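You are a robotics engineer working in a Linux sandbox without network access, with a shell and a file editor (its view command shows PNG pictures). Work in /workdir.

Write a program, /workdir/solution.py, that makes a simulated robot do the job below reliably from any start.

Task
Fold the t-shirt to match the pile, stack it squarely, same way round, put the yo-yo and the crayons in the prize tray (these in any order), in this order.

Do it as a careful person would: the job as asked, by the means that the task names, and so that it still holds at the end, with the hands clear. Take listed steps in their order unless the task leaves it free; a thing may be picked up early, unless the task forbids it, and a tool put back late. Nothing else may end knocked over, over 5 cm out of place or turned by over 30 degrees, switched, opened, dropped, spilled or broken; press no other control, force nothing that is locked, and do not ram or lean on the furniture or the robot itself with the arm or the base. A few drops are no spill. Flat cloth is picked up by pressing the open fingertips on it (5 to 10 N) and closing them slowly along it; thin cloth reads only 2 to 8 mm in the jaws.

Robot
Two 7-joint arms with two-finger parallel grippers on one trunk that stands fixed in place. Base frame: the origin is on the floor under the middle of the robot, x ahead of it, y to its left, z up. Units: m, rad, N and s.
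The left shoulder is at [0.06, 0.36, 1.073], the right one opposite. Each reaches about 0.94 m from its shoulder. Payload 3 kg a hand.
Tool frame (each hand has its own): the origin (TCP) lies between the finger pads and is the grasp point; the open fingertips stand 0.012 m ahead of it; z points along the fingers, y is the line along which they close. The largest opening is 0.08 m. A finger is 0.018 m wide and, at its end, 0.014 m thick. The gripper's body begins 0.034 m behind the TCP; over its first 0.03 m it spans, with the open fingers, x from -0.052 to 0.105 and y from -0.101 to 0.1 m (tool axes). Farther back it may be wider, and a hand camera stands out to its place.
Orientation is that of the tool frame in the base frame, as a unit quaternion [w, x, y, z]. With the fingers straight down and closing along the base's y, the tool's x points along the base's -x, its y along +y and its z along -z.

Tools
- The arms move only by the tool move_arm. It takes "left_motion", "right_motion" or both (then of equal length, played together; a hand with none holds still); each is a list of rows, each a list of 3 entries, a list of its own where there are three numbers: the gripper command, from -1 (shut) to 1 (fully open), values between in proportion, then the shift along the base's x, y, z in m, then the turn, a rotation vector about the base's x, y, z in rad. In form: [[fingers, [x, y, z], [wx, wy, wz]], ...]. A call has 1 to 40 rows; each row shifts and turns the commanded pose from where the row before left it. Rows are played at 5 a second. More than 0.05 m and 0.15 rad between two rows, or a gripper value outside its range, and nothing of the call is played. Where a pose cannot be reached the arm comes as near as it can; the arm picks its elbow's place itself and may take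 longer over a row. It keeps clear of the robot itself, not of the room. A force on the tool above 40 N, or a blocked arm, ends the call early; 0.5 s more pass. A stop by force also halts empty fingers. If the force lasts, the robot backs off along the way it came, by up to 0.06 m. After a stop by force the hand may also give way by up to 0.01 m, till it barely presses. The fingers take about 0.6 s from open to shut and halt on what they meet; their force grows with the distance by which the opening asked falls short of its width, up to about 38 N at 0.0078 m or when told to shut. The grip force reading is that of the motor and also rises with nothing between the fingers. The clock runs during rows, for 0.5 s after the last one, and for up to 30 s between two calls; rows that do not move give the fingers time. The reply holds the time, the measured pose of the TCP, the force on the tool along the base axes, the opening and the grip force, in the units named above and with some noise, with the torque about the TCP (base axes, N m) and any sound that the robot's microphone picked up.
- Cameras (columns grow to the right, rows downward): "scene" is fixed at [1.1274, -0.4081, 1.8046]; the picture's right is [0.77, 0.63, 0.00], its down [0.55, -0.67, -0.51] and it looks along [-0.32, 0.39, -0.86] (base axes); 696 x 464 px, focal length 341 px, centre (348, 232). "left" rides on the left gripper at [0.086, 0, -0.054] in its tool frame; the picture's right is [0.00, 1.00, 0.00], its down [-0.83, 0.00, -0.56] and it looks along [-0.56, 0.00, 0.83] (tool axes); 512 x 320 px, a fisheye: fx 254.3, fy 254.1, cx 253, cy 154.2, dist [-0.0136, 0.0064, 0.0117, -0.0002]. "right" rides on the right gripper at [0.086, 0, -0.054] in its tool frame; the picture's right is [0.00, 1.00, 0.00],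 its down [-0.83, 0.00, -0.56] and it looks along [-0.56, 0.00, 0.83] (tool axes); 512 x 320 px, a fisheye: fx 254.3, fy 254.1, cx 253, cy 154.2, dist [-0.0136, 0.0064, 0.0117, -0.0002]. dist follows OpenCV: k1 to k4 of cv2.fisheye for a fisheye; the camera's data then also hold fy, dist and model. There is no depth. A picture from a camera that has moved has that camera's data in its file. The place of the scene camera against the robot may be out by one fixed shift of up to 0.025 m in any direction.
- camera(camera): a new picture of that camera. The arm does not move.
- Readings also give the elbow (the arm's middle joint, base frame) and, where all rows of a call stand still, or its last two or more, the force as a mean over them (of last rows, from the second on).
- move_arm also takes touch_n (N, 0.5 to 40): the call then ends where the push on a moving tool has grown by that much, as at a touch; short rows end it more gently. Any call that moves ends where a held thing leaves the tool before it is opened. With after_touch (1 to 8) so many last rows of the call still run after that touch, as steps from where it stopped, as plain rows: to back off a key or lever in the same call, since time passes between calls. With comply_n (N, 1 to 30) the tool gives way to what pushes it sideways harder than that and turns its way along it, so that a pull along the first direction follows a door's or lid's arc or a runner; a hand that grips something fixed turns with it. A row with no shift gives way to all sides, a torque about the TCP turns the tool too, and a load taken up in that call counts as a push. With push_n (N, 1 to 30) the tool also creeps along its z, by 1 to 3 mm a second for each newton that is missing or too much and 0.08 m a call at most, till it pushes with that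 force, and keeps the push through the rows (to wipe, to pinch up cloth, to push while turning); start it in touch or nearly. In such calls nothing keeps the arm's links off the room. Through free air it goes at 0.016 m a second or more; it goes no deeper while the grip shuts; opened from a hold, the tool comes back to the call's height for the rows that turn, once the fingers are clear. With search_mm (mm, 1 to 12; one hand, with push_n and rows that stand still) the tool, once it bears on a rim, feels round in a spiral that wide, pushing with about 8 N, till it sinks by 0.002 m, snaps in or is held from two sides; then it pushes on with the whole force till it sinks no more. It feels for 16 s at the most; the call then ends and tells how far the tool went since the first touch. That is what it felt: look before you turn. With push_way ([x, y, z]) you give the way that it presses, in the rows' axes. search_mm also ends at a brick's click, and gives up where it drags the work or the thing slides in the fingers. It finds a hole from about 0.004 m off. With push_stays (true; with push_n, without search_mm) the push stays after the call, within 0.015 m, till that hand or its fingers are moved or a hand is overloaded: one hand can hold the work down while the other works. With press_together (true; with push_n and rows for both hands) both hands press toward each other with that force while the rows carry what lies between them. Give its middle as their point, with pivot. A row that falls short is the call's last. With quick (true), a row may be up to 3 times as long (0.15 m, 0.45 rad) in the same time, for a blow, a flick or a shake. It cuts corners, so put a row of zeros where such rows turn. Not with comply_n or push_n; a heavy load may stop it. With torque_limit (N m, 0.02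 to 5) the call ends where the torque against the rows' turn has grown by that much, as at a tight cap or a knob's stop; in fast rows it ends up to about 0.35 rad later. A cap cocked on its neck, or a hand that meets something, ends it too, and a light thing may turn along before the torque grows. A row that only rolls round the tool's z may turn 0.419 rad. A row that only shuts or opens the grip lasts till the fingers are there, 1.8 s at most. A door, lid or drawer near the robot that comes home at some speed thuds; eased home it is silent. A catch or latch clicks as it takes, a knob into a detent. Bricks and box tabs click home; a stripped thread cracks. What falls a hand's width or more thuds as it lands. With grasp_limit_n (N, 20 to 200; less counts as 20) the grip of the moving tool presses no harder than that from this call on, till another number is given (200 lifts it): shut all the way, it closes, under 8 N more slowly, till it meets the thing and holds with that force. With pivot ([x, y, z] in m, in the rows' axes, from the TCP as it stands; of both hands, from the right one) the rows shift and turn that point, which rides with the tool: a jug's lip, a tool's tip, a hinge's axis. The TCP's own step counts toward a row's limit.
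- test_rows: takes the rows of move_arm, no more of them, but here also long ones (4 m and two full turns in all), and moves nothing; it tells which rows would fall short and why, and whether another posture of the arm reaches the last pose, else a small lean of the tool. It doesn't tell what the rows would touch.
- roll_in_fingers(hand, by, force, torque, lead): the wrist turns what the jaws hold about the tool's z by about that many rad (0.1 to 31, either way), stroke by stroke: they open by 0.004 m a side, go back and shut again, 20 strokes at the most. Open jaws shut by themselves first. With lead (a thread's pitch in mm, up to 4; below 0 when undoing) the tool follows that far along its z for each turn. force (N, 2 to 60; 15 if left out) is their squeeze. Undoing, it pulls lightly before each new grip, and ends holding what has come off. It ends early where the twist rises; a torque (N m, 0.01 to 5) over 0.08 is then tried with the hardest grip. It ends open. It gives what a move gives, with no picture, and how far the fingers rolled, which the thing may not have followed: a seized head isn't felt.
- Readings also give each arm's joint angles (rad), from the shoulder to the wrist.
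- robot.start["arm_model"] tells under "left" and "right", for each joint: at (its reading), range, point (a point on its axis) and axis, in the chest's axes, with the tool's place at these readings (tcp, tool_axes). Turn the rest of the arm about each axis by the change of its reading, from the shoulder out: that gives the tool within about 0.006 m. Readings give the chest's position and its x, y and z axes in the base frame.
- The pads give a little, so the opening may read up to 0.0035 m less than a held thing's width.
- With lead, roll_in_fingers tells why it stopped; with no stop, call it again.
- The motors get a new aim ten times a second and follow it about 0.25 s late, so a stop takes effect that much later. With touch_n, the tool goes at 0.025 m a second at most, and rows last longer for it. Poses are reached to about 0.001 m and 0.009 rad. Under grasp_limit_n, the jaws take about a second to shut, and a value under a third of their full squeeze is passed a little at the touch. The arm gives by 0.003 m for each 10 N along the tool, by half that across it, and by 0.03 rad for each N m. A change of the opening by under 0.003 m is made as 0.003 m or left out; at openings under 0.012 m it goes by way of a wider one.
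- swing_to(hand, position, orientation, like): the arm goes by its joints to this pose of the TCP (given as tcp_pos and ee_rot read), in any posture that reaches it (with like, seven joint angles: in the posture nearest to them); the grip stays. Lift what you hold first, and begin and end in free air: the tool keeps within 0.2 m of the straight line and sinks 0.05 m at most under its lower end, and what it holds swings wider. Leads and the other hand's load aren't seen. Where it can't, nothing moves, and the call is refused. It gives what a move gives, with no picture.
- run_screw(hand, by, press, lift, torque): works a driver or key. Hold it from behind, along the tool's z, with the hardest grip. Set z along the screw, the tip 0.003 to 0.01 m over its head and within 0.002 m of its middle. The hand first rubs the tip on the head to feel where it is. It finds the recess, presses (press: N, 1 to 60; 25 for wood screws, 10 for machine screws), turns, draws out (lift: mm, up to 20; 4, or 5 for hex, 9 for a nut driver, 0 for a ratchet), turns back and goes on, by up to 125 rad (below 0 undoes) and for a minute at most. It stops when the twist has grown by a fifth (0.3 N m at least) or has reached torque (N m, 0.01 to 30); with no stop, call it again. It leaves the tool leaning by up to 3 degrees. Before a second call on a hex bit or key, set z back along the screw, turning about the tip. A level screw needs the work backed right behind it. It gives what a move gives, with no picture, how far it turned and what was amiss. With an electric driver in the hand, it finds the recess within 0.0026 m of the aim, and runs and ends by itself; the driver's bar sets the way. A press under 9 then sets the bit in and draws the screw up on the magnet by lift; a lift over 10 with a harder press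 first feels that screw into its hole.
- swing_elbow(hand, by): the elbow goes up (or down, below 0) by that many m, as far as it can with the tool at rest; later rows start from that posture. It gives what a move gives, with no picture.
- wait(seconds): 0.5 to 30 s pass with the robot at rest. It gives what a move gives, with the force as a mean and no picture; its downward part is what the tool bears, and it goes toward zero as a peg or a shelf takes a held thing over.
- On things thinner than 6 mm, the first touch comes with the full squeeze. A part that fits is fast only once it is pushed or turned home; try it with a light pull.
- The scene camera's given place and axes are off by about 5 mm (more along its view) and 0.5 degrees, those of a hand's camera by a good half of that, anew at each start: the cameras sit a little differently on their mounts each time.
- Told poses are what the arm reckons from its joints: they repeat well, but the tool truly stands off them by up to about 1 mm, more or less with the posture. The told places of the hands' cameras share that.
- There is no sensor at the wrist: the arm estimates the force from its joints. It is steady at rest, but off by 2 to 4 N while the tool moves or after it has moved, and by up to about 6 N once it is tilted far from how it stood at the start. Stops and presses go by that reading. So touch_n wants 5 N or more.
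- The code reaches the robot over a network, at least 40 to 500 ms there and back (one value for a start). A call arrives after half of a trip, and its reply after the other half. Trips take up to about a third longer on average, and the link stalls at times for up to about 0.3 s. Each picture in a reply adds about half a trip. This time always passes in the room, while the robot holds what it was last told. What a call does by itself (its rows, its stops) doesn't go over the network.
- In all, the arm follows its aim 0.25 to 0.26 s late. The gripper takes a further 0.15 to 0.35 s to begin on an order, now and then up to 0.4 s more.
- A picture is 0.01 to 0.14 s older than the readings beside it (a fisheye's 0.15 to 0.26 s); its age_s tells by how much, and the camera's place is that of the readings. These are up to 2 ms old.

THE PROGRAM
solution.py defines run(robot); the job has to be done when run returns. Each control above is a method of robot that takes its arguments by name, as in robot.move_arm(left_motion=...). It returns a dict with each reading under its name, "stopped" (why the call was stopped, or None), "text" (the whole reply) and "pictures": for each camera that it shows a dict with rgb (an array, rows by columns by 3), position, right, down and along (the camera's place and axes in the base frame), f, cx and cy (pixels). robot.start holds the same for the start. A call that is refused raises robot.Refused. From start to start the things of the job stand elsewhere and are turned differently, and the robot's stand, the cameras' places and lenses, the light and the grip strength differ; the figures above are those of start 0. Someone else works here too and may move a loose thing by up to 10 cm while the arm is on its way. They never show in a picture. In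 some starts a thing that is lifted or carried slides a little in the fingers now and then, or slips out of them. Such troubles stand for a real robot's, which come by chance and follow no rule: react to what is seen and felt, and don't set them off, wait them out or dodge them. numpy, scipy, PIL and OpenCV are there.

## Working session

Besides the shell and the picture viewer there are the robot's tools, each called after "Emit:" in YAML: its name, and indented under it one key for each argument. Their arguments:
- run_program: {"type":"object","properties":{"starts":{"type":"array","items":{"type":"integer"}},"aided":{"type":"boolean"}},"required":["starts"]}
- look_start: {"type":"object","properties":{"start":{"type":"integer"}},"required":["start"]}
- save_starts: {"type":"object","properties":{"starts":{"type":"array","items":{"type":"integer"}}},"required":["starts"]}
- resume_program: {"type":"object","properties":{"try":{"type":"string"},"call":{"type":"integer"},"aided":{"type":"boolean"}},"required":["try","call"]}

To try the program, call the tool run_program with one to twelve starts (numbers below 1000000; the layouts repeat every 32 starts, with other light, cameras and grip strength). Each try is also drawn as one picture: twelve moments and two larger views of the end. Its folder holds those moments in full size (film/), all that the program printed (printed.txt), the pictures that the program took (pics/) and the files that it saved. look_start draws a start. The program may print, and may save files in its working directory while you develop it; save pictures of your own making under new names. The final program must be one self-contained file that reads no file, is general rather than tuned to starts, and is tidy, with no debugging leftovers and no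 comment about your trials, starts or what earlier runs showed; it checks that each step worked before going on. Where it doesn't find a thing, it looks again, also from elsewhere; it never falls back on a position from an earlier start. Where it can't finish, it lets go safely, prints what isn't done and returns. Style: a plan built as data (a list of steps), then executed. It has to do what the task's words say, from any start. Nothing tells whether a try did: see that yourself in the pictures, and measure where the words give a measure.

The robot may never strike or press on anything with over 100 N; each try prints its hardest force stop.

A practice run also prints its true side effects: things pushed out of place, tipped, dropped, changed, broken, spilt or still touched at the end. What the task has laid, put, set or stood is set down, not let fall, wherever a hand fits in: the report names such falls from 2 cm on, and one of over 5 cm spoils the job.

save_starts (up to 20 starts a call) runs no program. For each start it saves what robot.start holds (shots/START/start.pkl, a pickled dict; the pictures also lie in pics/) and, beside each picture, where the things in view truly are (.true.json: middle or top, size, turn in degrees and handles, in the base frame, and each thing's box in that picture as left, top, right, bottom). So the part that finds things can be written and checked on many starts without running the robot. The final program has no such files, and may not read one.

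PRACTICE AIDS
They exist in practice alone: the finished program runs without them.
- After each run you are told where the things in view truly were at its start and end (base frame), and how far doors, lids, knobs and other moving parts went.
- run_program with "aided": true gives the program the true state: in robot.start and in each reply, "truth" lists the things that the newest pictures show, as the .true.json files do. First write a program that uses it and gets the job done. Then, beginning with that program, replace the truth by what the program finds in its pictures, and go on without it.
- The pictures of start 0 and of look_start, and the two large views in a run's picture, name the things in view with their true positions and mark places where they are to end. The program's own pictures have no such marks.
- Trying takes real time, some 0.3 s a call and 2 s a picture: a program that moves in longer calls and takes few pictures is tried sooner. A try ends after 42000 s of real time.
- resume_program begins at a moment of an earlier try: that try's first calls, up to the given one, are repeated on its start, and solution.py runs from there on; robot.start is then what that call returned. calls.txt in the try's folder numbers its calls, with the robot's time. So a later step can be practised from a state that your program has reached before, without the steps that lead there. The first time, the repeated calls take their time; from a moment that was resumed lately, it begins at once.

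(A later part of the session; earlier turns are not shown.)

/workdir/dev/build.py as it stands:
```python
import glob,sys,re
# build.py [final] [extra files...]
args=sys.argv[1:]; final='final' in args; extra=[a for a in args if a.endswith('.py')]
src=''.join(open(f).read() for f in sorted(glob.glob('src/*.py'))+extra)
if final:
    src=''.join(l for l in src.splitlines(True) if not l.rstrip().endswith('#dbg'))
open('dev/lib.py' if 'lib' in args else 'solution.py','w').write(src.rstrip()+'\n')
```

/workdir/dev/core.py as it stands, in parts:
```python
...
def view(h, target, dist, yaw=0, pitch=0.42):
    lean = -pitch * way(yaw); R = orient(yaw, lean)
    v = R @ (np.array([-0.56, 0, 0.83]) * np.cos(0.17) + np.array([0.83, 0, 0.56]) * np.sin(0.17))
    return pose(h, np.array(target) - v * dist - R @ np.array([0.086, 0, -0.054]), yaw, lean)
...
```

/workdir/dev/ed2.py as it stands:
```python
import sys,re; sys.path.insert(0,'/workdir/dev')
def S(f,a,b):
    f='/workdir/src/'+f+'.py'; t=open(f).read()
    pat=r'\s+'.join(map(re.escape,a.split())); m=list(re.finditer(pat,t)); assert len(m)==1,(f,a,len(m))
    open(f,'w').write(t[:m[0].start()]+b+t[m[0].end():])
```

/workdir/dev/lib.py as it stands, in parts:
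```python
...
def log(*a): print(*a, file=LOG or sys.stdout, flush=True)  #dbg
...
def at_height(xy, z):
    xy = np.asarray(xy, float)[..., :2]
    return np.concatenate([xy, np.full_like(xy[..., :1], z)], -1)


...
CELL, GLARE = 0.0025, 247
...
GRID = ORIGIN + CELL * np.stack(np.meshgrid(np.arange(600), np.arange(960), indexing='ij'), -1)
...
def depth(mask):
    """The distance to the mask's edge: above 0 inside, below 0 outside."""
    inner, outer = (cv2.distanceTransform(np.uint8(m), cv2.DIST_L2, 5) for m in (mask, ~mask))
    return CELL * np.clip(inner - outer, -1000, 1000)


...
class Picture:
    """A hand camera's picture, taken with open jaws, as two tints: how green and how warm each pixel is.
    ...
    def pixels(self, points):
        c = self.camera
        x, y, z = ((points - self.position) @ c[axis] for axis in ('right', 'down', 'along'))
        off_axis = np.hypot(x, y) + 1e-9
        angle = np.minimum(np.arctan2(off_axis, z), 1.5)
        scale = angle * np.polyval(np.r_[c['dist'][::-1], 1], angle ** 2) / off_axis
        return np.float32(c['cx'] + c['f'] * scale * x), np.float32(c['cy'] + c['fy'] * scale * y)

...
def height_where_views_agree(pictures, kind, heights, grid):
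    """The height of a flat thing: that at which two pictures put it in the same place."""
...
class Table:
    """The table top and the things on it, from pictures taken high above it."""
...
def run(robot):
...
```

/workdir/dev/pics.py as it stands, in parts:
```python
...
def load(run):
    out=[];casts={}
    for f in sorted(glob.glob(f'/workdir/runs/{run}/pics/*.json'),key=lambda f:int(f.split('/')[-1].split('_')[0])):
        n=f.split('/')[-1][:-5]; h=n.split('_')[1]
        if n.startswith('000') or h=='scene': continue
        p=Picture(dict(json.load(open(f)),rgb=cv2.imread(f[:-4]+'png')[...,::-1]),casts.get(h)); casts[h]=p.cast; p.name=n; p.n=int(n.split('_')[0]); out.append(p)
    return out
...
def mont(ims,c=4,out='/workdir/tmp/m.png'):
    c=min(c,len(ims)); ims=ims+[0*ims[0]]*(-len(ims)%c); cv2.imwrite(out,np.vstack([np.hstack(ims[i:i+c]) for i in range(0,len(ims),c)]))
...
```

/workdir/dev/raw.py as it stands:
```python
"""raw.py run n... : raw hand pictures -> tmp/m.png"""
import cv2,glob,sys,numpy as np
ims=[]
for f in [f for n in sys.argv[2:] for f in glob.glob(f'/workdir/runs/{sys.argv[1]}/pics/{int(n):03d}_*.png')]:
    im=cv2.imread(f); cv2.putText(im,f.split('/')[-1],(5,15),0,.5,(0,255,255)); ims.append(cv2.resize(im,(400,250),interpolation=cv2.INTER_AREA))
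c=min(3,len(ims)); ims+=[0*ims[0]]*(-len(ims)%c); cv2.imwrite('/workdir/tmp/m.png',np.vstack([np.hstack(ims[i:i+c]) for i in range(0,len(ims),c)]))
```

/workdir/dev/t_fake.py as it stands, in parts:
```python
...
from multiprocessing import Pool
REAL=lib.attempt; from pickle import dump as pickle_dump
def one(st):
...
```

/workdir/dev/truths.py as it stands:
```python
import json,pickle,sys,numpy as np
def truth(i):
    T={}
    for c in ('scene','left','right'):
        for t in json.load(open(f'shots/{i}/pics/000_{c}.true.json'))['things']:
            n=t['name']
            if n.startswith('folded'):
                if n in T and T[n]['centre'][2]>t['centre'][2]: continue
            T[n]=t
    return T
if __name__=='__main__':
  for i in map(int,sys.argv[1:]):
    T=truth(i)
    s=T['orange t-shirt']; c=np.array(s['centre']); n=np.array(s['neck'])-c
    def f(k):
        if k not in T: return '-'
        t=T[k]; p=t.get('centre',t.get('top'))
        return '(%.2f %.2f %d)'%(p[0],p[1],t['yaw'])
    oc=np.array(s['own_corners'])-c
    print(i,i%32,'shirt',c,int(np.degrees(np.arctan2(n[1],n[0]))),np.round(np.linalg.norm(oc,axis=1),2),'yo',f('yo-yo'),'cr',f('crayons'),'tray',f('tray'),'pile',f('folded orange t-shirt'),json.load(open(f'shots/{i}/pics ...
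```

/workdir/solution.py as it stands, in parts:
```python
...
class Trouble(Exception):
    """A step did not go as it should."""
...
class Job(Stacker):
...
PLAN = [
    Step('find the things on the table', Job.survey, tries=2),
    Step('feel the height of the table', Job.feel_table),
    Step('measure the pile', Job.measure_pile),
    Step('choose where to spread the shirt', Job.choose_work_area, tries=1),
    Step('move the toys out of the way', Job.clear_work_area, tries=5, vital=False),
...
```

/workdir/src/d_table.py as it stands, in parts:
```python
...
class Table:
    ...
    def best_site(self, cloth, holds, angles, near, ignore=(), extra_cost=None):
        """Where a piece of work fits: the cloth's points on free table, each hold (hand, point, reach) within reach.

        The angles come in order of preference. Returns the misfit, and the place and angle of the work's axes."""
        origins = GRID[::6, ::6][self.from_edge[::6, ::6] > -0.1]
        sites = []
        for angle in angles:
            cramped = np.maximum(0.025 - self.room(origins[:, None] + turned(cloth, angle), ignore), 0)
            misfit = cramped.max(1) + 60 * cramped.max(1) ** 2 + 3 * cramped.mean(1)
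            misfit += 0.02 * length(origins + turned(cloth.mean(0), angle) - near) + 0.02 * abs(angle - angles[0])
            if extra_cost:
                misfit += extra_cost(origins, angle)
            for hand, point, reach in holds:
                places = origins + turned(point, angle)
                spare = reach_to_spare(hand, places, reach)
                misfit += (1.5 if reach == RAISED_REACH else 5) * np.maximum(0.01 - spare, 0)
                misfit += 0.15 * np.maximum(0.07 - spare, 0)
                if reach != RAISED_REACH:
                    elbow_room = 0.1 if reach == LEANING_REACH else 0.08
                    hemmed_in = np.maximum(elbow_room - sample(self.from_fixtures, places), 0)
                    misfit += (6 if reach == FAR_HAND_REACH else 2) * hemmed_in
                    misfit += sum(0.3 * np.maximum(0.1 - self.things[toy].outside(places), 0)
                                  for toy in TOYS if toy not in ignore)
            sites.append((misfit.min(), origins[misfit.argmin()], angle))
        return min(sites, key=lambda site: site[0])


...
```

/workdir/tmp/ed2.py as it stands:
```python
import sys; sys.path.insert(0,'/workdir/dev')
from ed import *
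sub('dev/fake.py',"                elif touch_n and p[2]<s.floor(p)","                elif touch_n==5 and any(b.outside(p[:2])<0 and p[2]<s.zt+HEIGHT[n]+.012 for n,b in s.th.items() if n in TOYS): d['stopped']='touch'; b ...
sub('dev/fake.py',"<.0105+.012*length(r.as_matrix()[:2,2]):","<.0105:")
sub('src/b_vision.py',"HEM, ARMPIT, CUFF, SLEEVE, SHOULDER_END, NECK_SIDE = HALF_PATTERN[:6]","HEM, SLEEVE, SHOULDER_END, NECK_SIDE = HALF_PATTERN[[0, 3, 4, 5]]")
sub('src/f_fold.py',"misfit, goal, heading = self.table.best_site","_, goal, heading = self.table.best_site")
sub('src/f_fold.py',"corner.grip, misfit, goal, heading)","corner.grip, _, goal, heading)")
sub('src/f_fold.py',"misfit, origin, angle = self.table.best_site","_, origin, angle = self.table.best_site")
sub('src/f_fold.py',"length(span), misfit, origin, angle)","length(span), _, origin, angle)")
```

View /workdir/tmp/m.png

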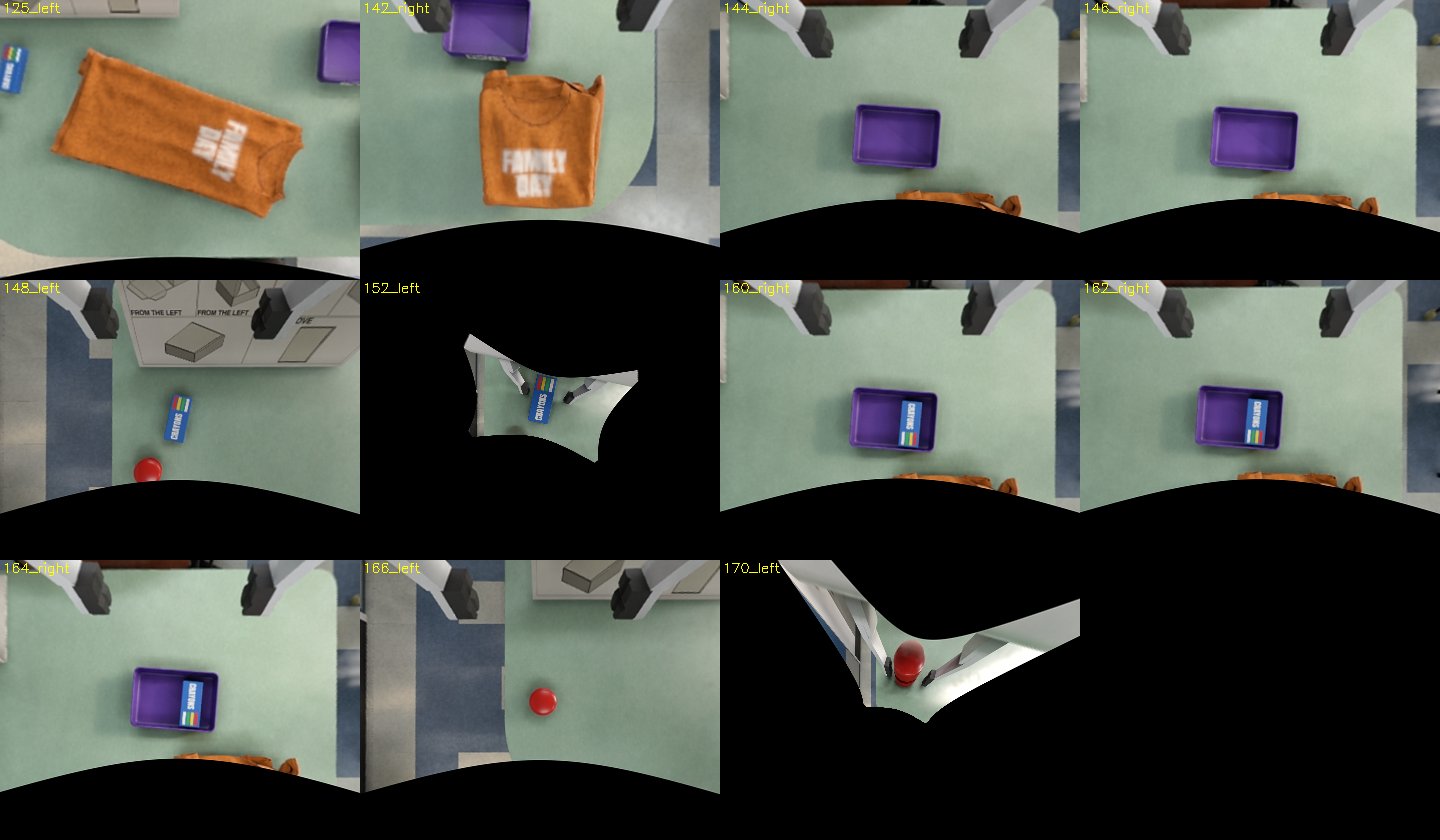

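```bash
cd /workdir; sed -i 's/elbow_room/clearance/' src/d_table.py; cat > dev/force.py <<'E'


def fail_once(step):
    action, left = step.action, [1]

    def wrapped(job):
        first = left and left.pop()
        action(job)
        if first:
            raise Trouble('forced')
    step.action = wrapped


fail_once(next(step for step in PLAN if step.action is Job.check_stack))
E
python3 dev/build.py lib; OMP_NUM_THREADS=1 python3 dev/t_fake.py 3 25; python3 dev/build.py dev/force.py; tail -3 solution.py; cp -r src old/src_038
```

```text
3 49s sim836 cr17 yr17 diag flat side strip turned turned one one one one one one one one one one one one one one one one toys0 off[0.118 0.083] Trouble: the shirt does not lie neatly|Trouble: the shirt does not lie flat|Trouble: the shirt does not lie flat|Trouble: the shirt does not lie flat|Trouble: the shirt does not lie flat|Trouble: the pile has lost its shape|Trouble: the pile has lost its shape|Not done: lay the shirt flat; fold its sides under; see that they are even; slide the pile to where both hands reach it; fold the shirt in half onto the pile; see that it lies neatly; bring the tray within reach; put the crayons in the tray; put the yo-yo in the tray; see that both toys lie in the tray
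25 49s sim859 cl17 yr17 diag flat side strip turned turned turned one one!tray one!tray one!tray one!tray one!tray one!tray one!tray one!tray one!tray one!tray one!tray one!tray one!tray one!tray toys0 off[0.203 0.097] Trouble: the shirt does not lie neatly|Trouble: the shirt does not lie flat|Trouble: the shirt does not lie flat|Trouble: the shirt does not lie flat|Trouble: the shirt does not lie flat|Trouble: the pile has lost its shape|Trouble: the pile has lost its shape|Not done: lay the shirt flat; fold its sides under; see that they are even; slide the pile to where both hands reach it; fold the shirt in half onto the pile; see that it lies neatly; bring the tray within reach; put the crayons in the tray; put the yo-yo in the tray; see that both toys lie in the tray


fail_once(next(step for step in PLAN if step.action is Job.check_stack))
```

```bash
cd /workdir; grep -h "^final" tmp/f_start3/log.txt tmp/f_start25/log.txt | cut -c1-200; grep -n "turned'" dev/fake.py | cut -c1-400; grep -n "half\|stack" dev/fake.py | cut -c1-300
```

```text
final [0.239 0.214] [-0.111 -0.099] [0.114 0.103] size [0.225 0.202] out/edge/mid/turn [0.002 0.008 0.001 0.005] widths [0.2   0.199 0.201]
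final [0.24  0.215] [-0.112 -0.099] [0.114 0.103] size [0.225 0.202] out/edge/mid/turn [0.002 0.008 0.003 0.002] widths [0.199 0.2   0.202]
72:                u=unit(s.xy.mean(0)-a[0]); n=turned(u,np.pi/2); s.xy-=2*np.outer((s.xy-a[0])@n,n); s.up=True; s.state='turned'
74:        elif s.top<.2 and s.state!='turned':
82:            s.state={'cone':'diag','diag':'flat','strip':'turned'}.get(s.state,s.state); s.up=True; s.events.append(s.state)
83:        bad=[n for n,b in [*s.th.items(),('leaf',s.leaf)] if b.outside(s.xy).min()<-.008 and not(n=='pile' and s.state=='turned')]+['edge']*int(s.table.outside(s.xy).max()>.03)
8:MAT=np.stack(np.meshgrid(np.arange(-.47,.01,.003),np.arange(-.27,.27,.003)),-1).reshape(-1,2)
96:        pic=Picture(shot); im=np.full((320,512,3),150,np.uint8); px=lambda p:np.int32(np.rint(np.stack(pic.pixels(p),-1)))
```

```bash
cd /workdir; sed -i 's/^REAL=lib.attempt;/lib.ROUNDING=np.zeros(2); REAL=lib.attempt;/' dev/t_fake.py; OMP_NUM_THREADS=1 python3 dev/t_fake.py 3 25
```

```text
3 31s sim395 cr17 yr17 diag flat side strip turned cr29 yr21 toys2 off[0.013 0.005] All done.
25 35s sim403 cl17 yr17 diag flat side strip turned cl17 cr21 yr21 toys2 off[0.014 0.005] All done.
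```

Emit:
run_program:
  starts: [281,282,283,284,285,286,287,288,289,290,291,292]

```text
start 281: the program ran to its end; ended at 36 s after 19 calls; force stops 0; side effects: none; picture: runs/046_start281/film.png
truly, at the start (base frame, m): orange t-shirt middle [0.476, 0.149, 0.776], its own corners (two of the hem, then the upper outer ends) [[0.5, 0.095, 0.755], [0.453, 0.12, 0.751], [0.509, 0.16, 0.751], [0.33, 0.144, 0.757]], the middle of its top edge [0.436, 0.188, 0.751], 20% lying open; yo-yo middle [0.717, 0.103, 0.766], turned -106.0 degrees; tray top [0.806, -0.494, 0.754], turned -89.0 degrees; crayons middle [0.694, 0.315, 0.76], turned -134.0 degrees; folded orange t-shirt middle [0.518, -0.459, 0.781], turned -96.0 degrees; folded orange t-shirt middle [0.515, -0.474, 0.76], turned -99.0 degrees; pizza box leaflet middle [0.89, 0.153, 0.882], turned -88.0 degrees
truly, at the end (base frame, m): orange t-shirt middle [0.476, 0.149, 0.776], its own corners (two of the hem, then the upper outer ends) [[0.5, 0.095, 0.755], [0.453, 0.12, 0.751], [0.509, 0.16, 0.751], [0.33, 0.144, 0.757]], the middle of its top edge [0.436, 0.188, 0.751], 20% lying open; yo-yo middle [0.717, 0.103, 0.766], turned -106.0 degrees; tray top [0.806, -0.494, 0.754], turned -89.0 degrees; crayons middle [0.694, 0.315, 0.76], turned -134.0 degrees
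Trouble: no table in sight
Trouble: not found: pile, tray
Not done: find the things on the table; feel the height of the table; measure the pile; choose where to spread the shirt; move the toys out of the way; lay the shirt flat; fold its sides under; see that they are even; slide the pile to where both hands reach it; fold the shirt in half onto the pile; see that it lies neatly; bring the tray within reach; put the crayons in the tray; put the yo-yo in the tray; see that both toys lie in the tray

start 282: the program ran to its end; ended at 637 s after 263 calls; force stops 0; side effects: none; picture: runs/046_start282/film.png
truly, at the start (base frame, m): orange t-shirt middle [0.473, -0.025, 0.767], its own corners (two of the hem, then the upper outer ends) [[0.506, -0.075, 0.746], [0.455, -0.058, 0.742], [0.504, -0.009, 0.742], [0.33, -0.054, 0.748]], the middle of its top edge [0.427, 0.007, 0.742], 20% lying open; yo-yo middle [0.702, -0.127, 0.757], turned 4.0 degrees; tray top [0.723, -0.706, 0.745], turned -130.0 degrees; crayons middle [0.625, 0.095, 0.751], turned 4.0 degrees; folded orange t-shirt middle [0.416, -0.688, 0.772], turned -87.0 degrees; pizza box leaflet middle [0.863, -0.099, 0.873], turned -93.0 degrees
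truly, at the end (base frame, m): orange t-shirt middle [0.428, -0.686, 0.796], its own corners (two of the hem, then the upper outer ends) [[0.539, -0.587, 0.8], [0.527, -0.708, 0.795], [0.484, -0.703, 0.803], [0.469, -0.663, 0.791]], the middle of its top edge [0.542, -0.675, 0.801], 28% lying open; yo-yo middle [0.75, -0.675, 0.761], turned 3.0 degrees; tray top [0.723, -0.706, 0.745], turned -130.0 degrees; crayons middle [0.705, -0.725, 0.755], turned 147.0 degrees
Trouble: forced
All done.

start 283: the program ran to its end; ended at 770 s after 297 calls; force stops 0; side effects: none; picture: runs/046_start283/film.png
truly, at the start (base frame, m): orange t-shirt middle [0.424, 0.026, 0.773], its own corners (two of the hem, then the upper outer ends) [[0.457, -0.024, 0.752], [0.406, -0.007, 0.748], [0.455, 0.041, 0.748], [0.281, -0.003, 0.754]], the middle of its top edge [0.379, 0.058, 0.748], 20% lying open; yo-yo middle [0.656, -0.032, 0.763], turned 6.0 degrees; tray top [0.794, -0.706, 0.751], turned -63.0 degrees; crayons middle [0.664, 0.124, 0.757], turned -76.0 degrees; pizza box leaflet middle [0.819, 0.024, 0.879], turned -83.0 degrees; folded orange t-shirt middle [0.506, -0.613, 0.778], turned -83.0 degrees; folded orange t-shirt middle [0.505, -0.622, 0.757], turned -86.0 degrees
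truly, at the end (base frame, m): orange t-shirt middle [0.515, -0.615, 0.802], its own corners (two of the hem, then the upper outer ends) [[0.616, -0.538, 0.792], [0.626, -0.653, 0.801], [0.567, -0.619, 0.795], [0.556, -0.608, 0.793]], the middle of its top edge [0.632, -0.616, 0.789], 29% lying open; yo-yo middle [0.775, -0.664, 0.767], turned 112.0 degrees; tray top [0.795, -0.706, 0.751], turned -63.0 degrees; crayons middle [0.801, -0.734, 0.761], turned -31.0 degrees
Trouble: forced
All done.

start 284: the program ran to its end; ended at 889 s after 302 calls; force stops 0; side effects: none; picture: runs/046_start284/film.png
truly, at the start (base frame, m): orange t-shirt middle [0.524, 0.35, 0.758], its own corners (two of the hem, then the upper outer ends) [[0.545, 0.294, 0.737], [0.499, 0.322, 0.733], [0.558, 0.358, 0.733], [0.378, 0.354, 0.739]], the middle of its top edge [0.487, 0.391, 0.733], 21% lying open; yo-yo middle [0.623, 0.207, 0.748], turned -94.0 degrees; tray top [0.679, -0.324, 0.736], turned -113.0 degrees; crayons middle [0.665, 0.442, 0.742], turned -55.0 degrees
truly, at the end (base frame, m): orange t-shirt middle [0.403, -0.396, 0.786], its own corners (two of the hem, then the upper outer ends) [[0.508, -0.278, 0.753], [0.501, -0.463, 0.791], [0.452, -0.384, 0.785], [0.435, -0.376, 0.779]], the middle of its top edge [0.518, -0.436, 0.781], 30% lying open; yo-yo middle [0.665, -0.347, 0.752], turned -71.0 degrees; tray top [0.68, -0.324, 0.736], turned -113.0 degrees; crayons middle [0.693, -0.294, 0.746], turned -46.0 degrees
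Trouble: forced
Trouble: the shirt does not lie neatly
Trouble: the shirt does not lie neatly
Not done: see that it lies neatly

start 285: the program ran to its end; ended at 614 s after 253 calls; force stops 0; side effects: none; picture: runs/046_start285/film.png
truly, at the start (base frame, m): orange t-shirt middle [0.465, 0.383, 0.767], its own corners (two of the hem, then the upper outer ends) [[0.491, 0.33, 0.747], [0.443, 0.354, 0.743], [0.498, 0.395, 0.742], [0.32, 0.375, 0.748]], the middle of its top edge [0.425, 0.422, 0.743], 20% lying open; yo-yo middle [0.629, 0.241, 0.757], turned -80.0 degrees; tray top [0.762, -0.379, 0.745], turned -105.0 degrees; crayons middle [0.635, 0.458, 0.751], turned -110.0 degrees; folded orange t-shirt middle [0.441, -0.337, 0.772], turned -106.0 degrees; folded orange t-shirt middle [0.437, -0.345, 0.751], turned -109.0 degrees
truly, at the end (base frame, m): orange t-shirt middle [0.432, -0.339, 0.795], its own corners (two of the hem, then the upper outer ends) [[0.565, -0.326, 0.795], [0.524, -0.432, 0.793], [0.469, -0.348, 0.798], [0.479, -0.348, 0.792]], the middle of its top edge [0.539, -0.384, 0.788], 28% lying open; yo-yo middle [0.767, -0.412, 0.761], turned -40.0 degrees; tray top [0.762, -0.379, 0.745], turned -105.0 degrees; crayons middle [0.77, -0.344, 0.755], turned -171.0 degrees
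Trouble: a move ended early (stopped in row 9 (right hand): the held thing left the tool; the commanded pose is now the measured one)
Trouble: forced
Trouble: a move ended early (stopped in row 6 (right hand): the held thing left the tool; the commanded pose is now the measured one)
All done.

start 286: the program ran to its end; ended at 657 s after 253 calls; force stops 0; side effects: none; picture: runs/046_start286/film.png
truly, at the start (base frame, m): orange t-shirt middle [0.459, 0.268, 0.763], its own corners (two of the hem, then the upper outer ends) [[0.477, 0.212, 0.742], [0.433, 0.242, 0.738], [0.493, 0.275, 0.737], [0.313, 0.28, 0.743]], the middle of its top edge [0.424, 0.312, 0.738], 21% lying open; yo-yo middle [0.606, 0.138, 0.752], turned 4.0 degrees; tray top [0.679, -0.473, 0.74], turned -112.0 degrees; crayons middle [0.625, 0.374, 0.746], turned -97.0 degrees; pizza box leaflet middle [0.836, 0.195, 0.869], turned -93.0 degrees; prize tray middle [0.679, -0.473, 0.751], turned -112.0 degrees; folded orange t-shirt middle [0.395, -0.459, 0.767], turned -97.0 degrees; folded orange t-shirt middle [0.391, -0.471, 0.747], turned -99.0 degrees
truly, at the end (base frame, m): orange t-shirt middle [0.399, -0.472, 0.792], its own corners (two of the hem, then the upper outer ends) [[0.532, -0.403, 0.784], [0.498, -0.536, 0.783], [0.424, -0.447, 0.785], [0.444, -0.481, 0.806]], the middle of its top edge [0.518, -0.513, 0.79], 29% lying open; yo-yo middle [0.662, -0.508, 0.756], turned 4.0 degrees; tray top [0.679, -0.473, 0.74], turned -112.0 degrees; crayons middle [0.688, -0.448, 0.75], turned -43.0 degrees
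Trouble: forced
All done.

start 287: the program ran to its end; ended at 803 s after 323 calls; force stops 0; side effects: none; picture: runs/046_start287/film.png
truly, at the start (base frame, m): orange t-shirt middle [0.547, 0.121, 0.76], its own corners (two of the hem, then the upper outer ends) [[0.593, 0.082, 0.74], [0.539, 0.085, 0.736], [0.572, 0.145, 0.735], [0.418, 0.053, 0.741]], the middle of its top edge [0.494, 0.139, 0.736], 20% lying open; yo-yo middle [0.725, 0.047, 0.75], turned -60.0 degrees; tray top [0.917, -0.505, 0.738], turned -101.0 degrees; crayons middle [0.739, 0.153, 0.744], turned 111.0 degrees; pizza box leaflet middle [0.928, 0.113, 0.867], turned -84.0 degrees; folded orange t-shirt middle [0.593, -0.608, 0.765], turned -79.0 degrees
truly, at the end (base frame, m): orange t-shirt middle [0.6, -0.612, 0.789], its own corners (two of the hem, then the upper outer ends) [[0.698, -0.524, 0.789], [0.73, -0.61, 0.776], [0.638, -0.596, 0.788], [0.648, -0.605, 0.786]], the middle of its top edge [0.722, -0.601, 0.791], 28% lying open; yo-yo middle [0.886, -0.537, 0.754], turned 26.0 degrees; tray top [0.917, -0.505, 0.738], turned -101.0 degrees; crayons middle [0.925, -0.476, 0.748], turned 165.0 degrees
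Trouble: the yo-yo is not in the jaws
Trouble: forced
Trouble: a move ended early (stopped in row 4 (right hand): the held thing left the tool; the commanded pose is now the measured one)
Trouble: a move ended early (stopped in row 5 (right hand): the held thing left the tool; the commanded pose is now the measured one)
All done.

start 288: the program ran to its end; ended at 752 s after 275 calls; force stops 0; side effects: none; picture: runs/046_start288/film.png
truly, at the start (base frame, m): orange t-shirt middle [0.468, 0.099, 0.772], its own corners (two of the hem, then the upper outer ends) [[0.485, 0.042, 0.752], [0.441, 0.074, 0.748], [0.502, 0.105, 0.747], [0.323, 0.115, 0.753]], the middle of its top edge [0.434, 0.144, 0.748], 21% lying open; yo-yo middle [0.698, 0.071, 0.762], turned -23.0 degrees; tray top [0.716, -0.477, 0.75], turned -122.0 degrees; crayons middle [0.697, 0.229, 0.756], turned 99.0 degrees; prize tray middle [0.716, -0.477, 0.761], turned -122.0 degrees; pizza box leaflet middle [0.857, 0.103, 0.879], turned -89.0 degrees; folded orange t-shirt middle [0.452, -0.54, 0.777], turned -98.0 degrees; folded orange t-shirt middle [0.449, -0.555, 0.756], turned -100.0 degrees
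truly, at the end (base frame, m): orange t-shirt middle [0.451, -0.542, 0.8], its own corners (two of the hem, then the upper outer ends) [[0.571, -0.51, 0.791], [0.572, -0.629, 0.8], [0.49, -0.543, 0.793], [0.509, -0.492, 0.798]], the middle of its top edge [0.567, -0.555, 0.79], 28% lying open; yo-yo middle [0.695, -0.499, 0.766], turned 31.0 degrees; tray top [0.716, -0.478, 0.75], turned -122.0 degrees; crayons middle [0.733, -0.451, 0.76], turned 172.0 degrees
Trouble: the yo-yo is not in the jaws
Trouble: forced
All done.

start 289: the program ran to its end; ended at 602 s after 205 calls; force stops 0; side effects: none; picture: runs/046_start289/film.png
truly, at the start (base frame, m): orange t-shirt middle [0.57, -0.074, 0.77], its own corners (two of the hem, then the upper outer ends) [[0.587, -0.132, 0.75], [0.543, -0.1, 0.746], [0.605, -0.069, 0.745], [0.425, -0.058, 0.751]], the middle of its top edge [0.537, -0.03, 0.746], 20% lying open; yo-yo middle [0.789, -0.215, 0.76], turned -6.0 degrees; tray top [0.804, -0.786, 0.748], turned -99.0 degrees; crayons middle [0.794, -0.125, 0.754], turned 55.0 degrees; folded orange t-shirt middle [0.521, -0.725, 0.775], turned -86.0 degrees
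truly, at the end (base frame, m): orange t-shirt middle [0.52, -0.721, 0.8], its own corners (two of the hem, then the upper outer ends) [[0.65, -0.636, 0.8], [0.652, -0.759, 0.8], [0.559, -0.721, 0.797], [0.561, -0.683, 0.794]], the middle of its top edge [0.632, -0.713, 0.816], 30% lying open; yo-yo middle [0.798, -0.763, 0.764], turned -66.0 degrees; tray top [0.802, -0.79, 0.748], turned -99.0 degrees; crayons middle [0.788, -0.832, 0.758], turned 155.0 degrees
Trouble: forced
Trouble: the cloth is out of reach
All done.

start 290: the program ran to its end; ended at 649 s after 251 calls; force stops 0; side effects: none; picture: runs/046_start290/film.png
truly, at the start (base frame, m): orange t-shirt middle [0.484, 0.038, 0.762], its own corners (two of the hem, then the upper outer ends) [[0.507, -0.017, 0.741], [0.46, 0.009, 0.737], [0.518, 0.048, 0.736], [0.338, 0.036, 0.742]], the middle of its top edge [0.446, 0.078, 0.737], 20% lying open; yo-yo middle [0.696, -0.026, 0.751], turned 78.0 degrees; tray top [0.677, -0.651, 0.739], turned -76.0 degrees; crayons middle [0.676, 0.123, 0.745], turned 54.0 degrees; folded orange t-shirt middle [0.366, -0.655, 0.766], turned -90.0 degrees
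truly, at the end (base frame, m): orange t-shirt middle [0.389, -0.664, 0.79], its own corners (two of the hem, then the upper outer ends) [[0.517, -0.611, 0.784], [0.499, -0.678, 0.797], [0.444, -0.702, 0.789], [0.426, -0.58, 0.787]], the middle of its top edge [0.5, -0.669, 0.797], 27% lying open; yo-yo middle [0.691, -0.684, 0.755], turned 77.0 degrees; tray top [0.677, -0.651, 0.739], turned -76.0 degrees; crayons middle [0.671, -0.621, 0.749], turned -6.0 degrees
Trouble: the yo-yo is not between the fingers
Trouble: forced
Trouble: a move ended early (out of reach)
All done.

start 291: the program ran to its end; ended at 737 s after 248 calls; force stops 0; side effects: none; picture: runs/046_start291/film.png
truly, at the start (base frame, m): orange t-shirt middle [0.458, 0.085, 0.773], its own corners (two of the hem, then the upper outer ends) [[0.479, 0.029, 0.752], [0.433, 0.058, 0.748], [0.492, 0.094, 0.748], [0.312, 0.09, 0.754]], the middle of its top edge [0.421, 0.127, 0.748], 21% lying open; yo-yo middle [0.663, 0.078, 0.762], turned 154.0 degrees; tray top [0.867, -0.55, 0.75], turned -68.0 degrees; crayons middle [0.577, 0.272, 0.756], turned -11.0 degrees; pizza box leaflet middle [0.866, 0.092, 0.879], turned -87.0 degrees
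truly, at the end (base frame, m): orange t-shirt middle [0.51, -0.619, 0.803], its own corners (two of the hem, then the upper outer ends) [[0.609, -0.58, 0.799], [0.629, -0.664, 0.797], [0.538, -0.614, 0.807], [0.579, -0.618, 0.803]], the middle of its top edge [0.624, -0.631, 0.79], 28% lying open; yo-yo middle [0.851, -0.505, 0.766], turned -153.0 degrees; tray top [0.867, -0.55, 0.75], turned -68.0 degrees; crayons middle [0.884, -0.586, 0.76], turned -2.0 degrees
Trouble: the shirt does not lie neatly
Trouble: a move ended early (stopped in row 10 (right hand): the held thing left the tool; the commanded pose is now the measured one)
All done.

start 292: the program ran to its end; ended at 830 s after 331 calls; force stops 1, the hardest at 48 N; side effects: none; picture: runs/046_start292/film.png
truly, at the start (base frame, m): orange t-shirt middle [0.471, 0.207, 0.762], its own corners (two of the hem, then the upper outer ends) [[0.498, 0.154, 0.742], [0.449, 0.177, 0.738], [0.504, 0.219, 0.737], [0.325, 0.195, 0.743]], the middle of its top edge [0.43, 0.245, 0.738], 21% lying open; yo-yo middle [0.612, 0.063, 0.752], turned -100.0 degrees; tray top [0.643, -0.491, 0.74], turned -103.0 degrees; crayons middle [0.635, 0.275, 0.746], turned -88.0 degrees; prize tray middle [0.643, -0.491, 0.751], turned -103.0 degrees; pizza box leaflet middle [0.816, 0.111, 0.869], turned -92.0 degrees; folded orange t-shirt middle [0.392, -0.534, 0.767], turned -88.0 degrees; folded orange t-shirt middle [0.392, -0.541, 0.746], turned -91.0 degrees
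truly, at the end (base frame, m): orange t-shirt middle [0.404, -0.541, 0.791], its own corners (two of the hem, then the upper outer ends) [[0.518, -0.493, 0.779], [0.522, -0.578, 0.784], [0.429, -0.525, 0.794], [0.449, -0.524, 0.784]], the middle of its top edge [0.529, -0.557, 0.78], 29% lying open; yo-yo middle [0.634, -0.527, 0.756], turned -71.0 degrees; tray top [0.643, -0.491, 0.74], turned -103.0 degrees; crayons middle [0.655, -0.459, 0.75], turned 6.0 degrees
Trouble: a move ended early (stopped in row 25 (right hand): the held thing left the tool; the commanded pose is now the measured one)
Trouble: the yo-yo is not between the fingers
Trouble: forced
Trouble: a move ended early (stopped in row 19 (right hand): the force on the tool passed its limit at 48 N (the readings are from after the stop); the commanded pose is now the measured one)
All done.
```

```bash
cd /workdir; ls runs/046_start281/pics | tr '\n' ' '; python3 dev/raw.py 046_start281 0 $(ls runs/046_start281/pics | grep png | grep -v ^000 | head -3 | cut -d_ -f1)
```

```text
000_left.json 000_left.png 000_right.json 000_right.png 000_scene.json 000_scene.png 002_left.json 002_left.png 003_right.json 003_right.png 006_left.json 006_left.png 007_right.json 007_right.png 009_left.json 009_left.png 012_left.json 012_left.png 015_left.json 015_left.png 017_left.json 017_left.png 020_left.json 020_left.png 022_left.json 022_left.png 
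```

View /workdir/tmp/m.png

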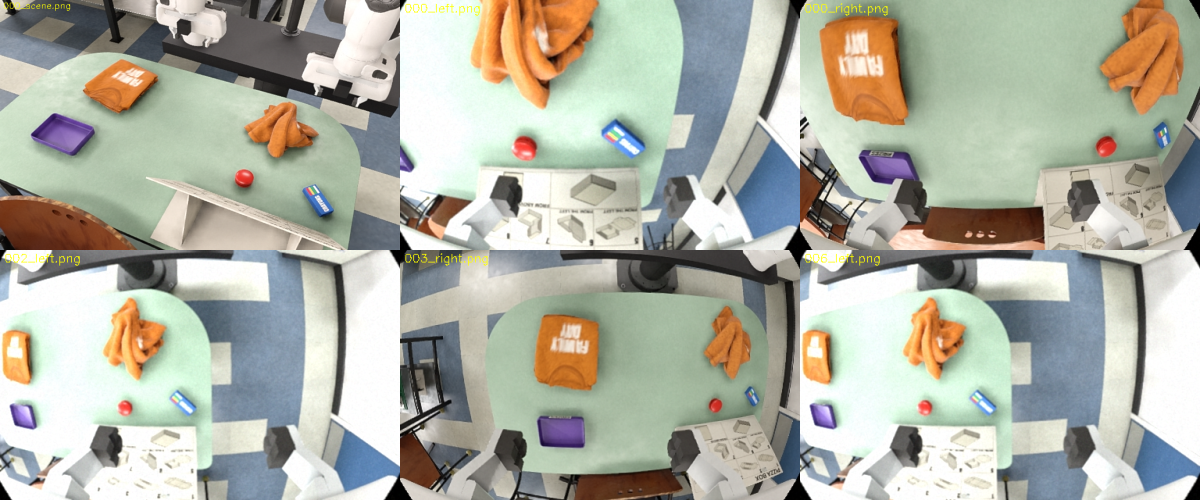

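```bash
cd /workdir; cat > tmp/a.py <<'E'
import sys; sys.path.insert(0,'dev')
from pics import *
P=load('046_start281'); ims=[]
for p in [P[0],P[1],P[4]]:
    print(p.name,p.cast)
    g=p.tints[...,0]
    for (x,y) in ((90,120),(100,180),(230,120),(200,200),(150,210),(215,255),(440,100),(285,135),(60,70)): print('  ',(x,y),p.rgb[y-2:y+3,x-2:x+3].mean((0,1)).round(),p.tints[y-2:y+3,x-2:x+3,:2].mean((0,1)),p.tints[y-4:y+5,x-4:x+5,0].std().round(3))
    ims+=[p.rgb[...,::-1],cv2.applyColorMap(np.uint8(np.clip(g/.2*255,0,255)),cv2.COLORMAP_JET),cv2.applyColorMap(np.uint8(np.clip(p.tints[...,1]/2*255,0,255)),cv2.COLORMAP_JET)]
mont([cv2.resize(i,(400,250)) for i in ims],3)
E
python3 tmp/a.py
```

```text
002_left [0.004 0.   ]
   (90, 120) [248. 253. 253.] [ 0.007 -0.034] 0.002
   (100, 180) [246. 253. 253.] [ 0.009 -0.04 ] 0.004
   (230, 120) [205. 239. 209.] [ 0.136 -0.021] 0.004
   (200, 200) [217. 252. 225.] [ 0.122 -0.035] 0.011
   (150, 210) [215. 235. 210.] [0.094 0.032] 0.1
   (215, 255) [254. 253. 251.] [0.    0.014] 0.007
   (440, 100) [75. 75. 73.] [0.016 0.027] 0.015
   (285, 135) [208. 209. 192.] [0.042 0.078] 0.004
   (60, 70) [254. 254. 254.] [-0.004 -0.001] 0.005
003_right [0.007 0.072]
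   (90, 120) [192. 187. 171.] [0.028 0.04 ] 0.002
   (100, 180) [178. 173. 157.] [0.026 0.049] 0.002
   (230, 120) [239. 220. 201.] [-0.004  0.118] 0.006
   (200, 200) [162. 181. 158.] [ 0.114 -0.047] 0.003
   (150, 210) [179. 199. 175.] [ 0.109 -0.051] 0.003
   (215, 255) [171. 186. 169.] [ 0.073 -0.069] 0.217
   (440, 100) [142. 149. 122.] [0.114 0.113] 0.027
   (285, 135) [153. 172. 148.] [ 0.126 -0.039] 0.002
   (60, 70) [193. 189. 173.] [0.026 0.035] 0.002
009_left [0.004 0.   ]
   (90, 120) [248. 254. 253.] [ 0.007 -0.031] 0.004
   (100, 180) [254. 254. 254.] [-0.005  0.001] 0.002
   (230, 120) [226. 254. 235.] [ 0.089 -0.036] 0.024
   (200, 200) [255. 254. 248.] [0.008 0.045] 0.01
   (150, 210) [253. 254. 253.] [-0.002  0.001] 0.003
   (215, 255) [253. 253. 247.] [0.008 0.042] 0.013
   (440, 100) [229. 230. 215.] [0.034 0.064] 0.003
   (285, 135) [187. 222. 193.] [ 0.15  -0.031] 0.007
   (60, 70) [233. 254. 242.] [ 0.061 -0.035] 0.007
```

View /workdir/tmp/m.png

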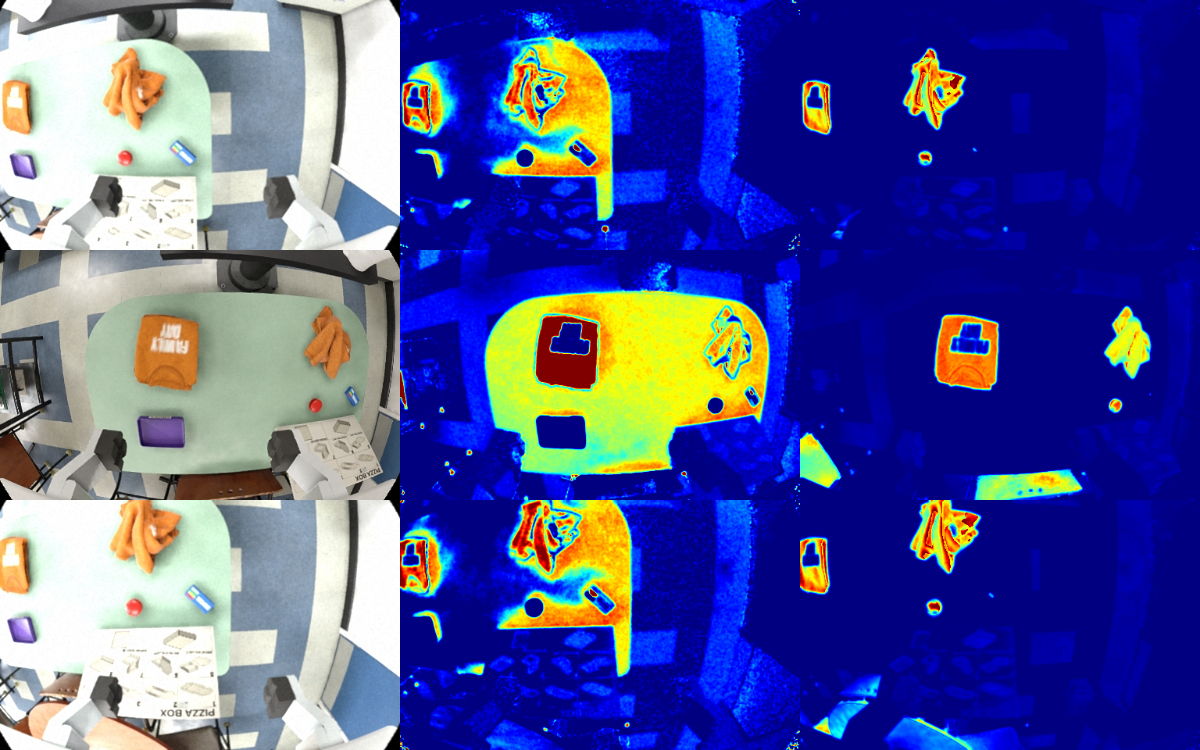

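```bash
cd /workdir; cat > tmp/a.py <<'E'
import glob,cv2,numpy as np
R=[]
for f in glob.glob('shots/*/pics/000_[lr]*.png'):
    im=cv2.imread(f)[:200,60:450]; R.append(((im[...,1]>247).mean(),np.median(im[...,1]),f.split('/')[1]+f[-9:-8]))
R.sort(reverse=True); print(len(R),' '.join('%s:%.2f'%(r[2],r[0]) for r in R[:25])); R.sort(key=lambda r:r[1]); print(' '.join('%s:%d'%(r[2],r[1]) for r in R[:12]))
R=[]
for d in glob.glob('runs/0[34]*_start*'):
    for f in sorted(glob.glob(d+'/pics/00[1-4]_[lr]*.png'))[:2]:
        im=cv2.imread(f)[50:200,60:450]; R.append(((im[...,1]>247).mean(),np.median(im[...,1]),d[5:8]+'/'+d[14:]+f[-9:-8]))
R.sort(reverse=True); print(len(R),' '.join('%s:%.2f'%(r[2],r[0]) for r in R[:14])); R.sort(key=lambda r:r[1]); print(' '.join('%s:%d'%(r[2],r[1]) for r in R[:8]))
E
python3 tmp/a.py; grep -n "'seen'\]" src/* | cut -c1-170
```

```text
704 310r:0.48 1116_:0.14 43r:0.12 333r:0.10 303r:0.08 1108_:0.07 92r:0.03 105_:0.03 1077r:0.03 307r:0.03 1099r:0.02 107r:0.02 101_:0.02 331r:0.02 353r:0.02 1047r:0.02 1079r:0.02 47r:0.01 22r:0.01 84r:0.01 15_:0.01 1089_:0.01 97r:0.01 336r:0.01 368_:0.01
1093_:74 1154_:83 0_:88 1030_:95 46_:98 1148_:99 1092_:101 350_:102 1127_:103 1068_:104 66_:105 78_:106
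192 043/249r:0.57 046/281_:0.35 042/236r:0.05 033/233r:0.03 031/216r:0.02 032/216r:0.02 043/246r:0.01 042/239_:0.00 043/247r:0.00 044/248_:0.00 043/248_:0.00 044/248r:0.00 043/248r:0.00 042/234r:0.00
045/280_:86 033/225r:97 045/272_:102 033/232_:106 042/0_:112 044/264_:113 046/289_:115 042/240r:116
src/b_vision.py:89:        both = a['seen'] & b['seen']
src/b_vision.py:96:    places = GRID[(depth(blob) > 0.008) & view['seen'] & ~view['cloth'] & ~view['table'] & ~view['yo-yo']]
src/d_table.py:17:    return view['seen'][depth(blob) > -0.008].all()
src/e_work.py:120:        shirt = Shirt(found[0], view, ~view['seen'] | ~region)
src/h_toys.py:187:        between = view['seen'] & (length(GRID - toy.centre) < 0.02)
```

```bash
cd /workdir; cp dev/lib.py dev/lib_old.py; cat > tmp/e.py <<'E'
import sys; sys.path.insert(0,'dev')
from ed2 import S
S('b_vision','self.tints = np.float32(np.dstack([tints - self.cast, ~gripper & ~vignette]))','self.tints = np.float32(np.dstack([tints - self.cast, ~gripper & ~vignette, green > np.log(GLARE)]))')
S('b_vision','green, warm, clear = cv2.split(cv2.remap(self.tints, *self.pixels(at_height(grid, z)), cv2.INTER_LINEAR))','''pixels = self.pixels(at_height(grid, z))
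        green, warm, clear, glare = cv2.split(cv2.remap(self.tints, *pixels, cv2.INTER_LINEAR))''')
S('b_vision',''''tray': (warm < 0.1) & (green < -0.17),
                 'seen': True}''',''''tray': (warm < 0.1) & (green < -0.17)}
        kinds.update(seen=True, legible=(glare == 0) | kinds['table'])''')
S('b_vision',"both = a['seen'] & b['seen']","both = a['legible'] & b['legible']")
S('b_vision',"Glare washes warmth out.","Glare washes tints out.")
S('d_table',"bare, seen = (np.sum([view[kind] for view in views], 0) for kind in ('table', 'seen'))","bare, legible, seen = (np.sum([view[kind] for view in views], 0) for kind in ('table', 'legible', 'seen'))")
S('d_table',"bare > seen / 2","bare > legible / 2")
S('d_table',"unknown = (beyond < -0.01) & ~known & (bare == 0) & (seen > 0)","""unknown = (beyond < -0.01) & ~known & (bare == 0) & (seen > 0)
        unknown &= depth(unknown & (legible > 0)) > -0.03""")
E
python3 tmp/e.py; python3 dev/wrap.py; python3 dev/build.py lib; cat > dev/t_survey.py <<'E'
"""t_survey.py gainL gainR run... : old and new Table from a run's survey pictures"""
import sys,glob,json; sys.path.insert(0,'/workdir/dev')
import lib,lib_old,cv2,numpy as np
from pics import mont
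from multiprocessing import Pool
G=dict(zip(('left','right'),map(float,sys.argv[1:3])))
def one(d):
    out=d[5:8]+'/'+d[14:]; ims=[]
    for L in (lib_old,lib):
        P=[];casts={}
        for f in [f for f in sorted(glob.glob(d+'/pics/*_[lr]*.json')) if '/000_' not in f][:4]:
            h=f.split('_')[-1][:-5]; p=L.Picture(dict(json.load(open(f)),rgb=np.clip(cv2.imread(f[:-4]+'png')[...,::-1]*G[h],0,254)),casts.get(h)); casts[h]=p.cast; P.append(p)
        try:
            z=L.height_where_views_agree(P[:2],'table',np.arange(.55,.95,.005),L.GRID[::4,::4]); t0=L.Table(P[:2],z); t=L.Table(P,z)
            out+=' | z%.3f %s %s fix%.3f n%d'%(z,t0.extent.size.round(2),t.extent.size.round(2),t.fixtures.sum()*L.CELL**2,len(t.things))
            im=np.uint8(np.dstack([t.top*120,t.top*120,t.fixtures*255]))
        except L.Trouble as e: out+=' | '+str(e); im=np.zeros((600,960,3),np.uint8)
        ims.append(im[::-4,::-4])
    return out,ims
if __name__=='__main__':
    cv2.setNumThreads(1)
    with Pool(2) as p: R=p.map(one,sys.argv[3:])
    for r in R: print(r[0])
    mont([i for r in R for i in r[1]],6)
E
export OMP_NUM_THREADS=1; python3 dev/t_survey.py 1 1 runs/046_start281 runs/043_start249 runs/042_start236 runs/046_start28[2-5]; for g in "1.45 1" "1 1.45" "1.4 1.4"; do echo $g; python3 dev/t_survey.py $g runs/046_start28[2-7]; done
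```

```text
046/281 | no table in sight | z0.770 [0.67 1.17] [0.67 1.17] fix0.033 n4
043/249 | z0.745 [0.56 1.15] [0.65 1.19] fix0.061 n5 | z0.745 [0.69 1.14] [0.7 1.2] fix0.084 n5
042/236 | z0.760 [0.7  1.18] [0.7  1.18] fix0.084 n5 | z0.760 [0.7  1.18] [0.7  1.19] fix0.083 n5
046/282 | z0.745 [0.69 1.21] [0.7  1.19] fix0.086 n5 | z0.745 [0.69 1.21] [0.7  1.19] fix0.086 n5
046/283 | z0.765 [0.71 1.16] [0.69 1.17] fix0.081 n5 | z0.765 [0.71 1.16] [0.69 1.17] fix0.081 n5
046/284 | z0.740 [0.69 1.19] [0.69 1.19] fix0.076 n5 | z0.740 [0.69 1.19] [0.69 1.19] fix0.076 n5
046/285 | z0.755 [0.7  1.18] [0.69 1.19] fix0.082 n5 | z0.755 [0.7  1.18] [0.69 1.19] fix0.082 n5
1.45 1
046/282 | z0.745 [0.62 1.22] [0.7  1.19] fix0.086 n5 | z0.745 [0.7  1.21] [0.7 1.2] fix0.082 n5
046/283 | z0.765 [0.37 0.8 ] [0.68 1.16] fix0.086 n5 | z0.765 [0.69 1.16] [0.69 1.16] fix0.084 n5
046/284 | z0.745 [0.51 0.47] [0.5  0.54] fix0.000 n3 | z0.745 [0.71 1.18] [0.71 1.19] fix0.079 n5
046/285 | z0.750 [0.5  0.45] [0.51 0.51] fix0.000 n3 | z0.755 [0.7  1.18] [0.71 1.19] fix0.088 n5
046/286 | z0.755 [0.52 1.18] [0.52 1.18] fix0.000 n5 | z0.755 [0.71 1.18] [0.71 1.18] fix0.081 n5
046/287 | no table in sight | z0.745 [0.64 1.18] [0.71 1.19] fix0.082 n5
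1 1.45
046/282 | z0.745 [0.69 1.07] [0.7  1.01] fix0.085 n5 | z0.745 [0.69 1.07] [0.7  1.06] fix0.085 n5
046/283 | z0.765 [0.7  1.17] [0.99 0.51] fix0.160 n3 | z0.760 [0.7  1.18] [0.69 1.16] fix0.076 n5
046/284 | z0.745 [0.54 1.18] [0.68 1.18] fix0.075 n5 | z0.740 [0.66 1.19] [0.71 1.2 ] fix0.091 n5
046/285 | z0.755 [0.51 0.66] [0.5  0.68] fix0.000 n3 | z0.755 [0.57 1.19] [0.71 1.19] fix0.104 n5
046/286 | z0.755 [0.51 0.46] [0.55 1.17] fix0.000 n5 | z0.760 [0.68 1.18] [0.71 1.18] fix0.069 n5
046/287 | no table in sight | z0.740 [0.68 0.98] [0.69 1.11] fix0.082 n4
1.4 1.4
046/282 | z0.745 [0.65 1.24] [0.7  1.11] fix0.085 n5 | z0.745 [0.71 1.19] [0.7  1.18] fix0.081 n5
046/283 | z0.765 [0.37 0.86] [0.98 0.51] fix0.075 n3 | z0.765 [0.69 1.16] [0.69 1.16] fix0.084 n5
046/284 | z0.740 [0.5  0.64] [0.5  0.64] fix0.000 n3 | z0.745 [0.61 1.17] [0.72 1.21] fix0.063 n5
046/285 | z0.750 [0.52 0.6 ] [0.52 0.61] fix0.000 n3 | z0.755 [0.5  1.15] [0.53 1.19] fix0.000 n4
046/286 | z0.755 [0.56 1.19] [0.56 1.19] fix0.000 n5 | z0.760 [0.6  1.19] [0.61 1.18] fix0.000 n5
046/287 | no table in sight | z0.740 [0.56 1.17] [0.66 1.07] fix0.047 n5
```

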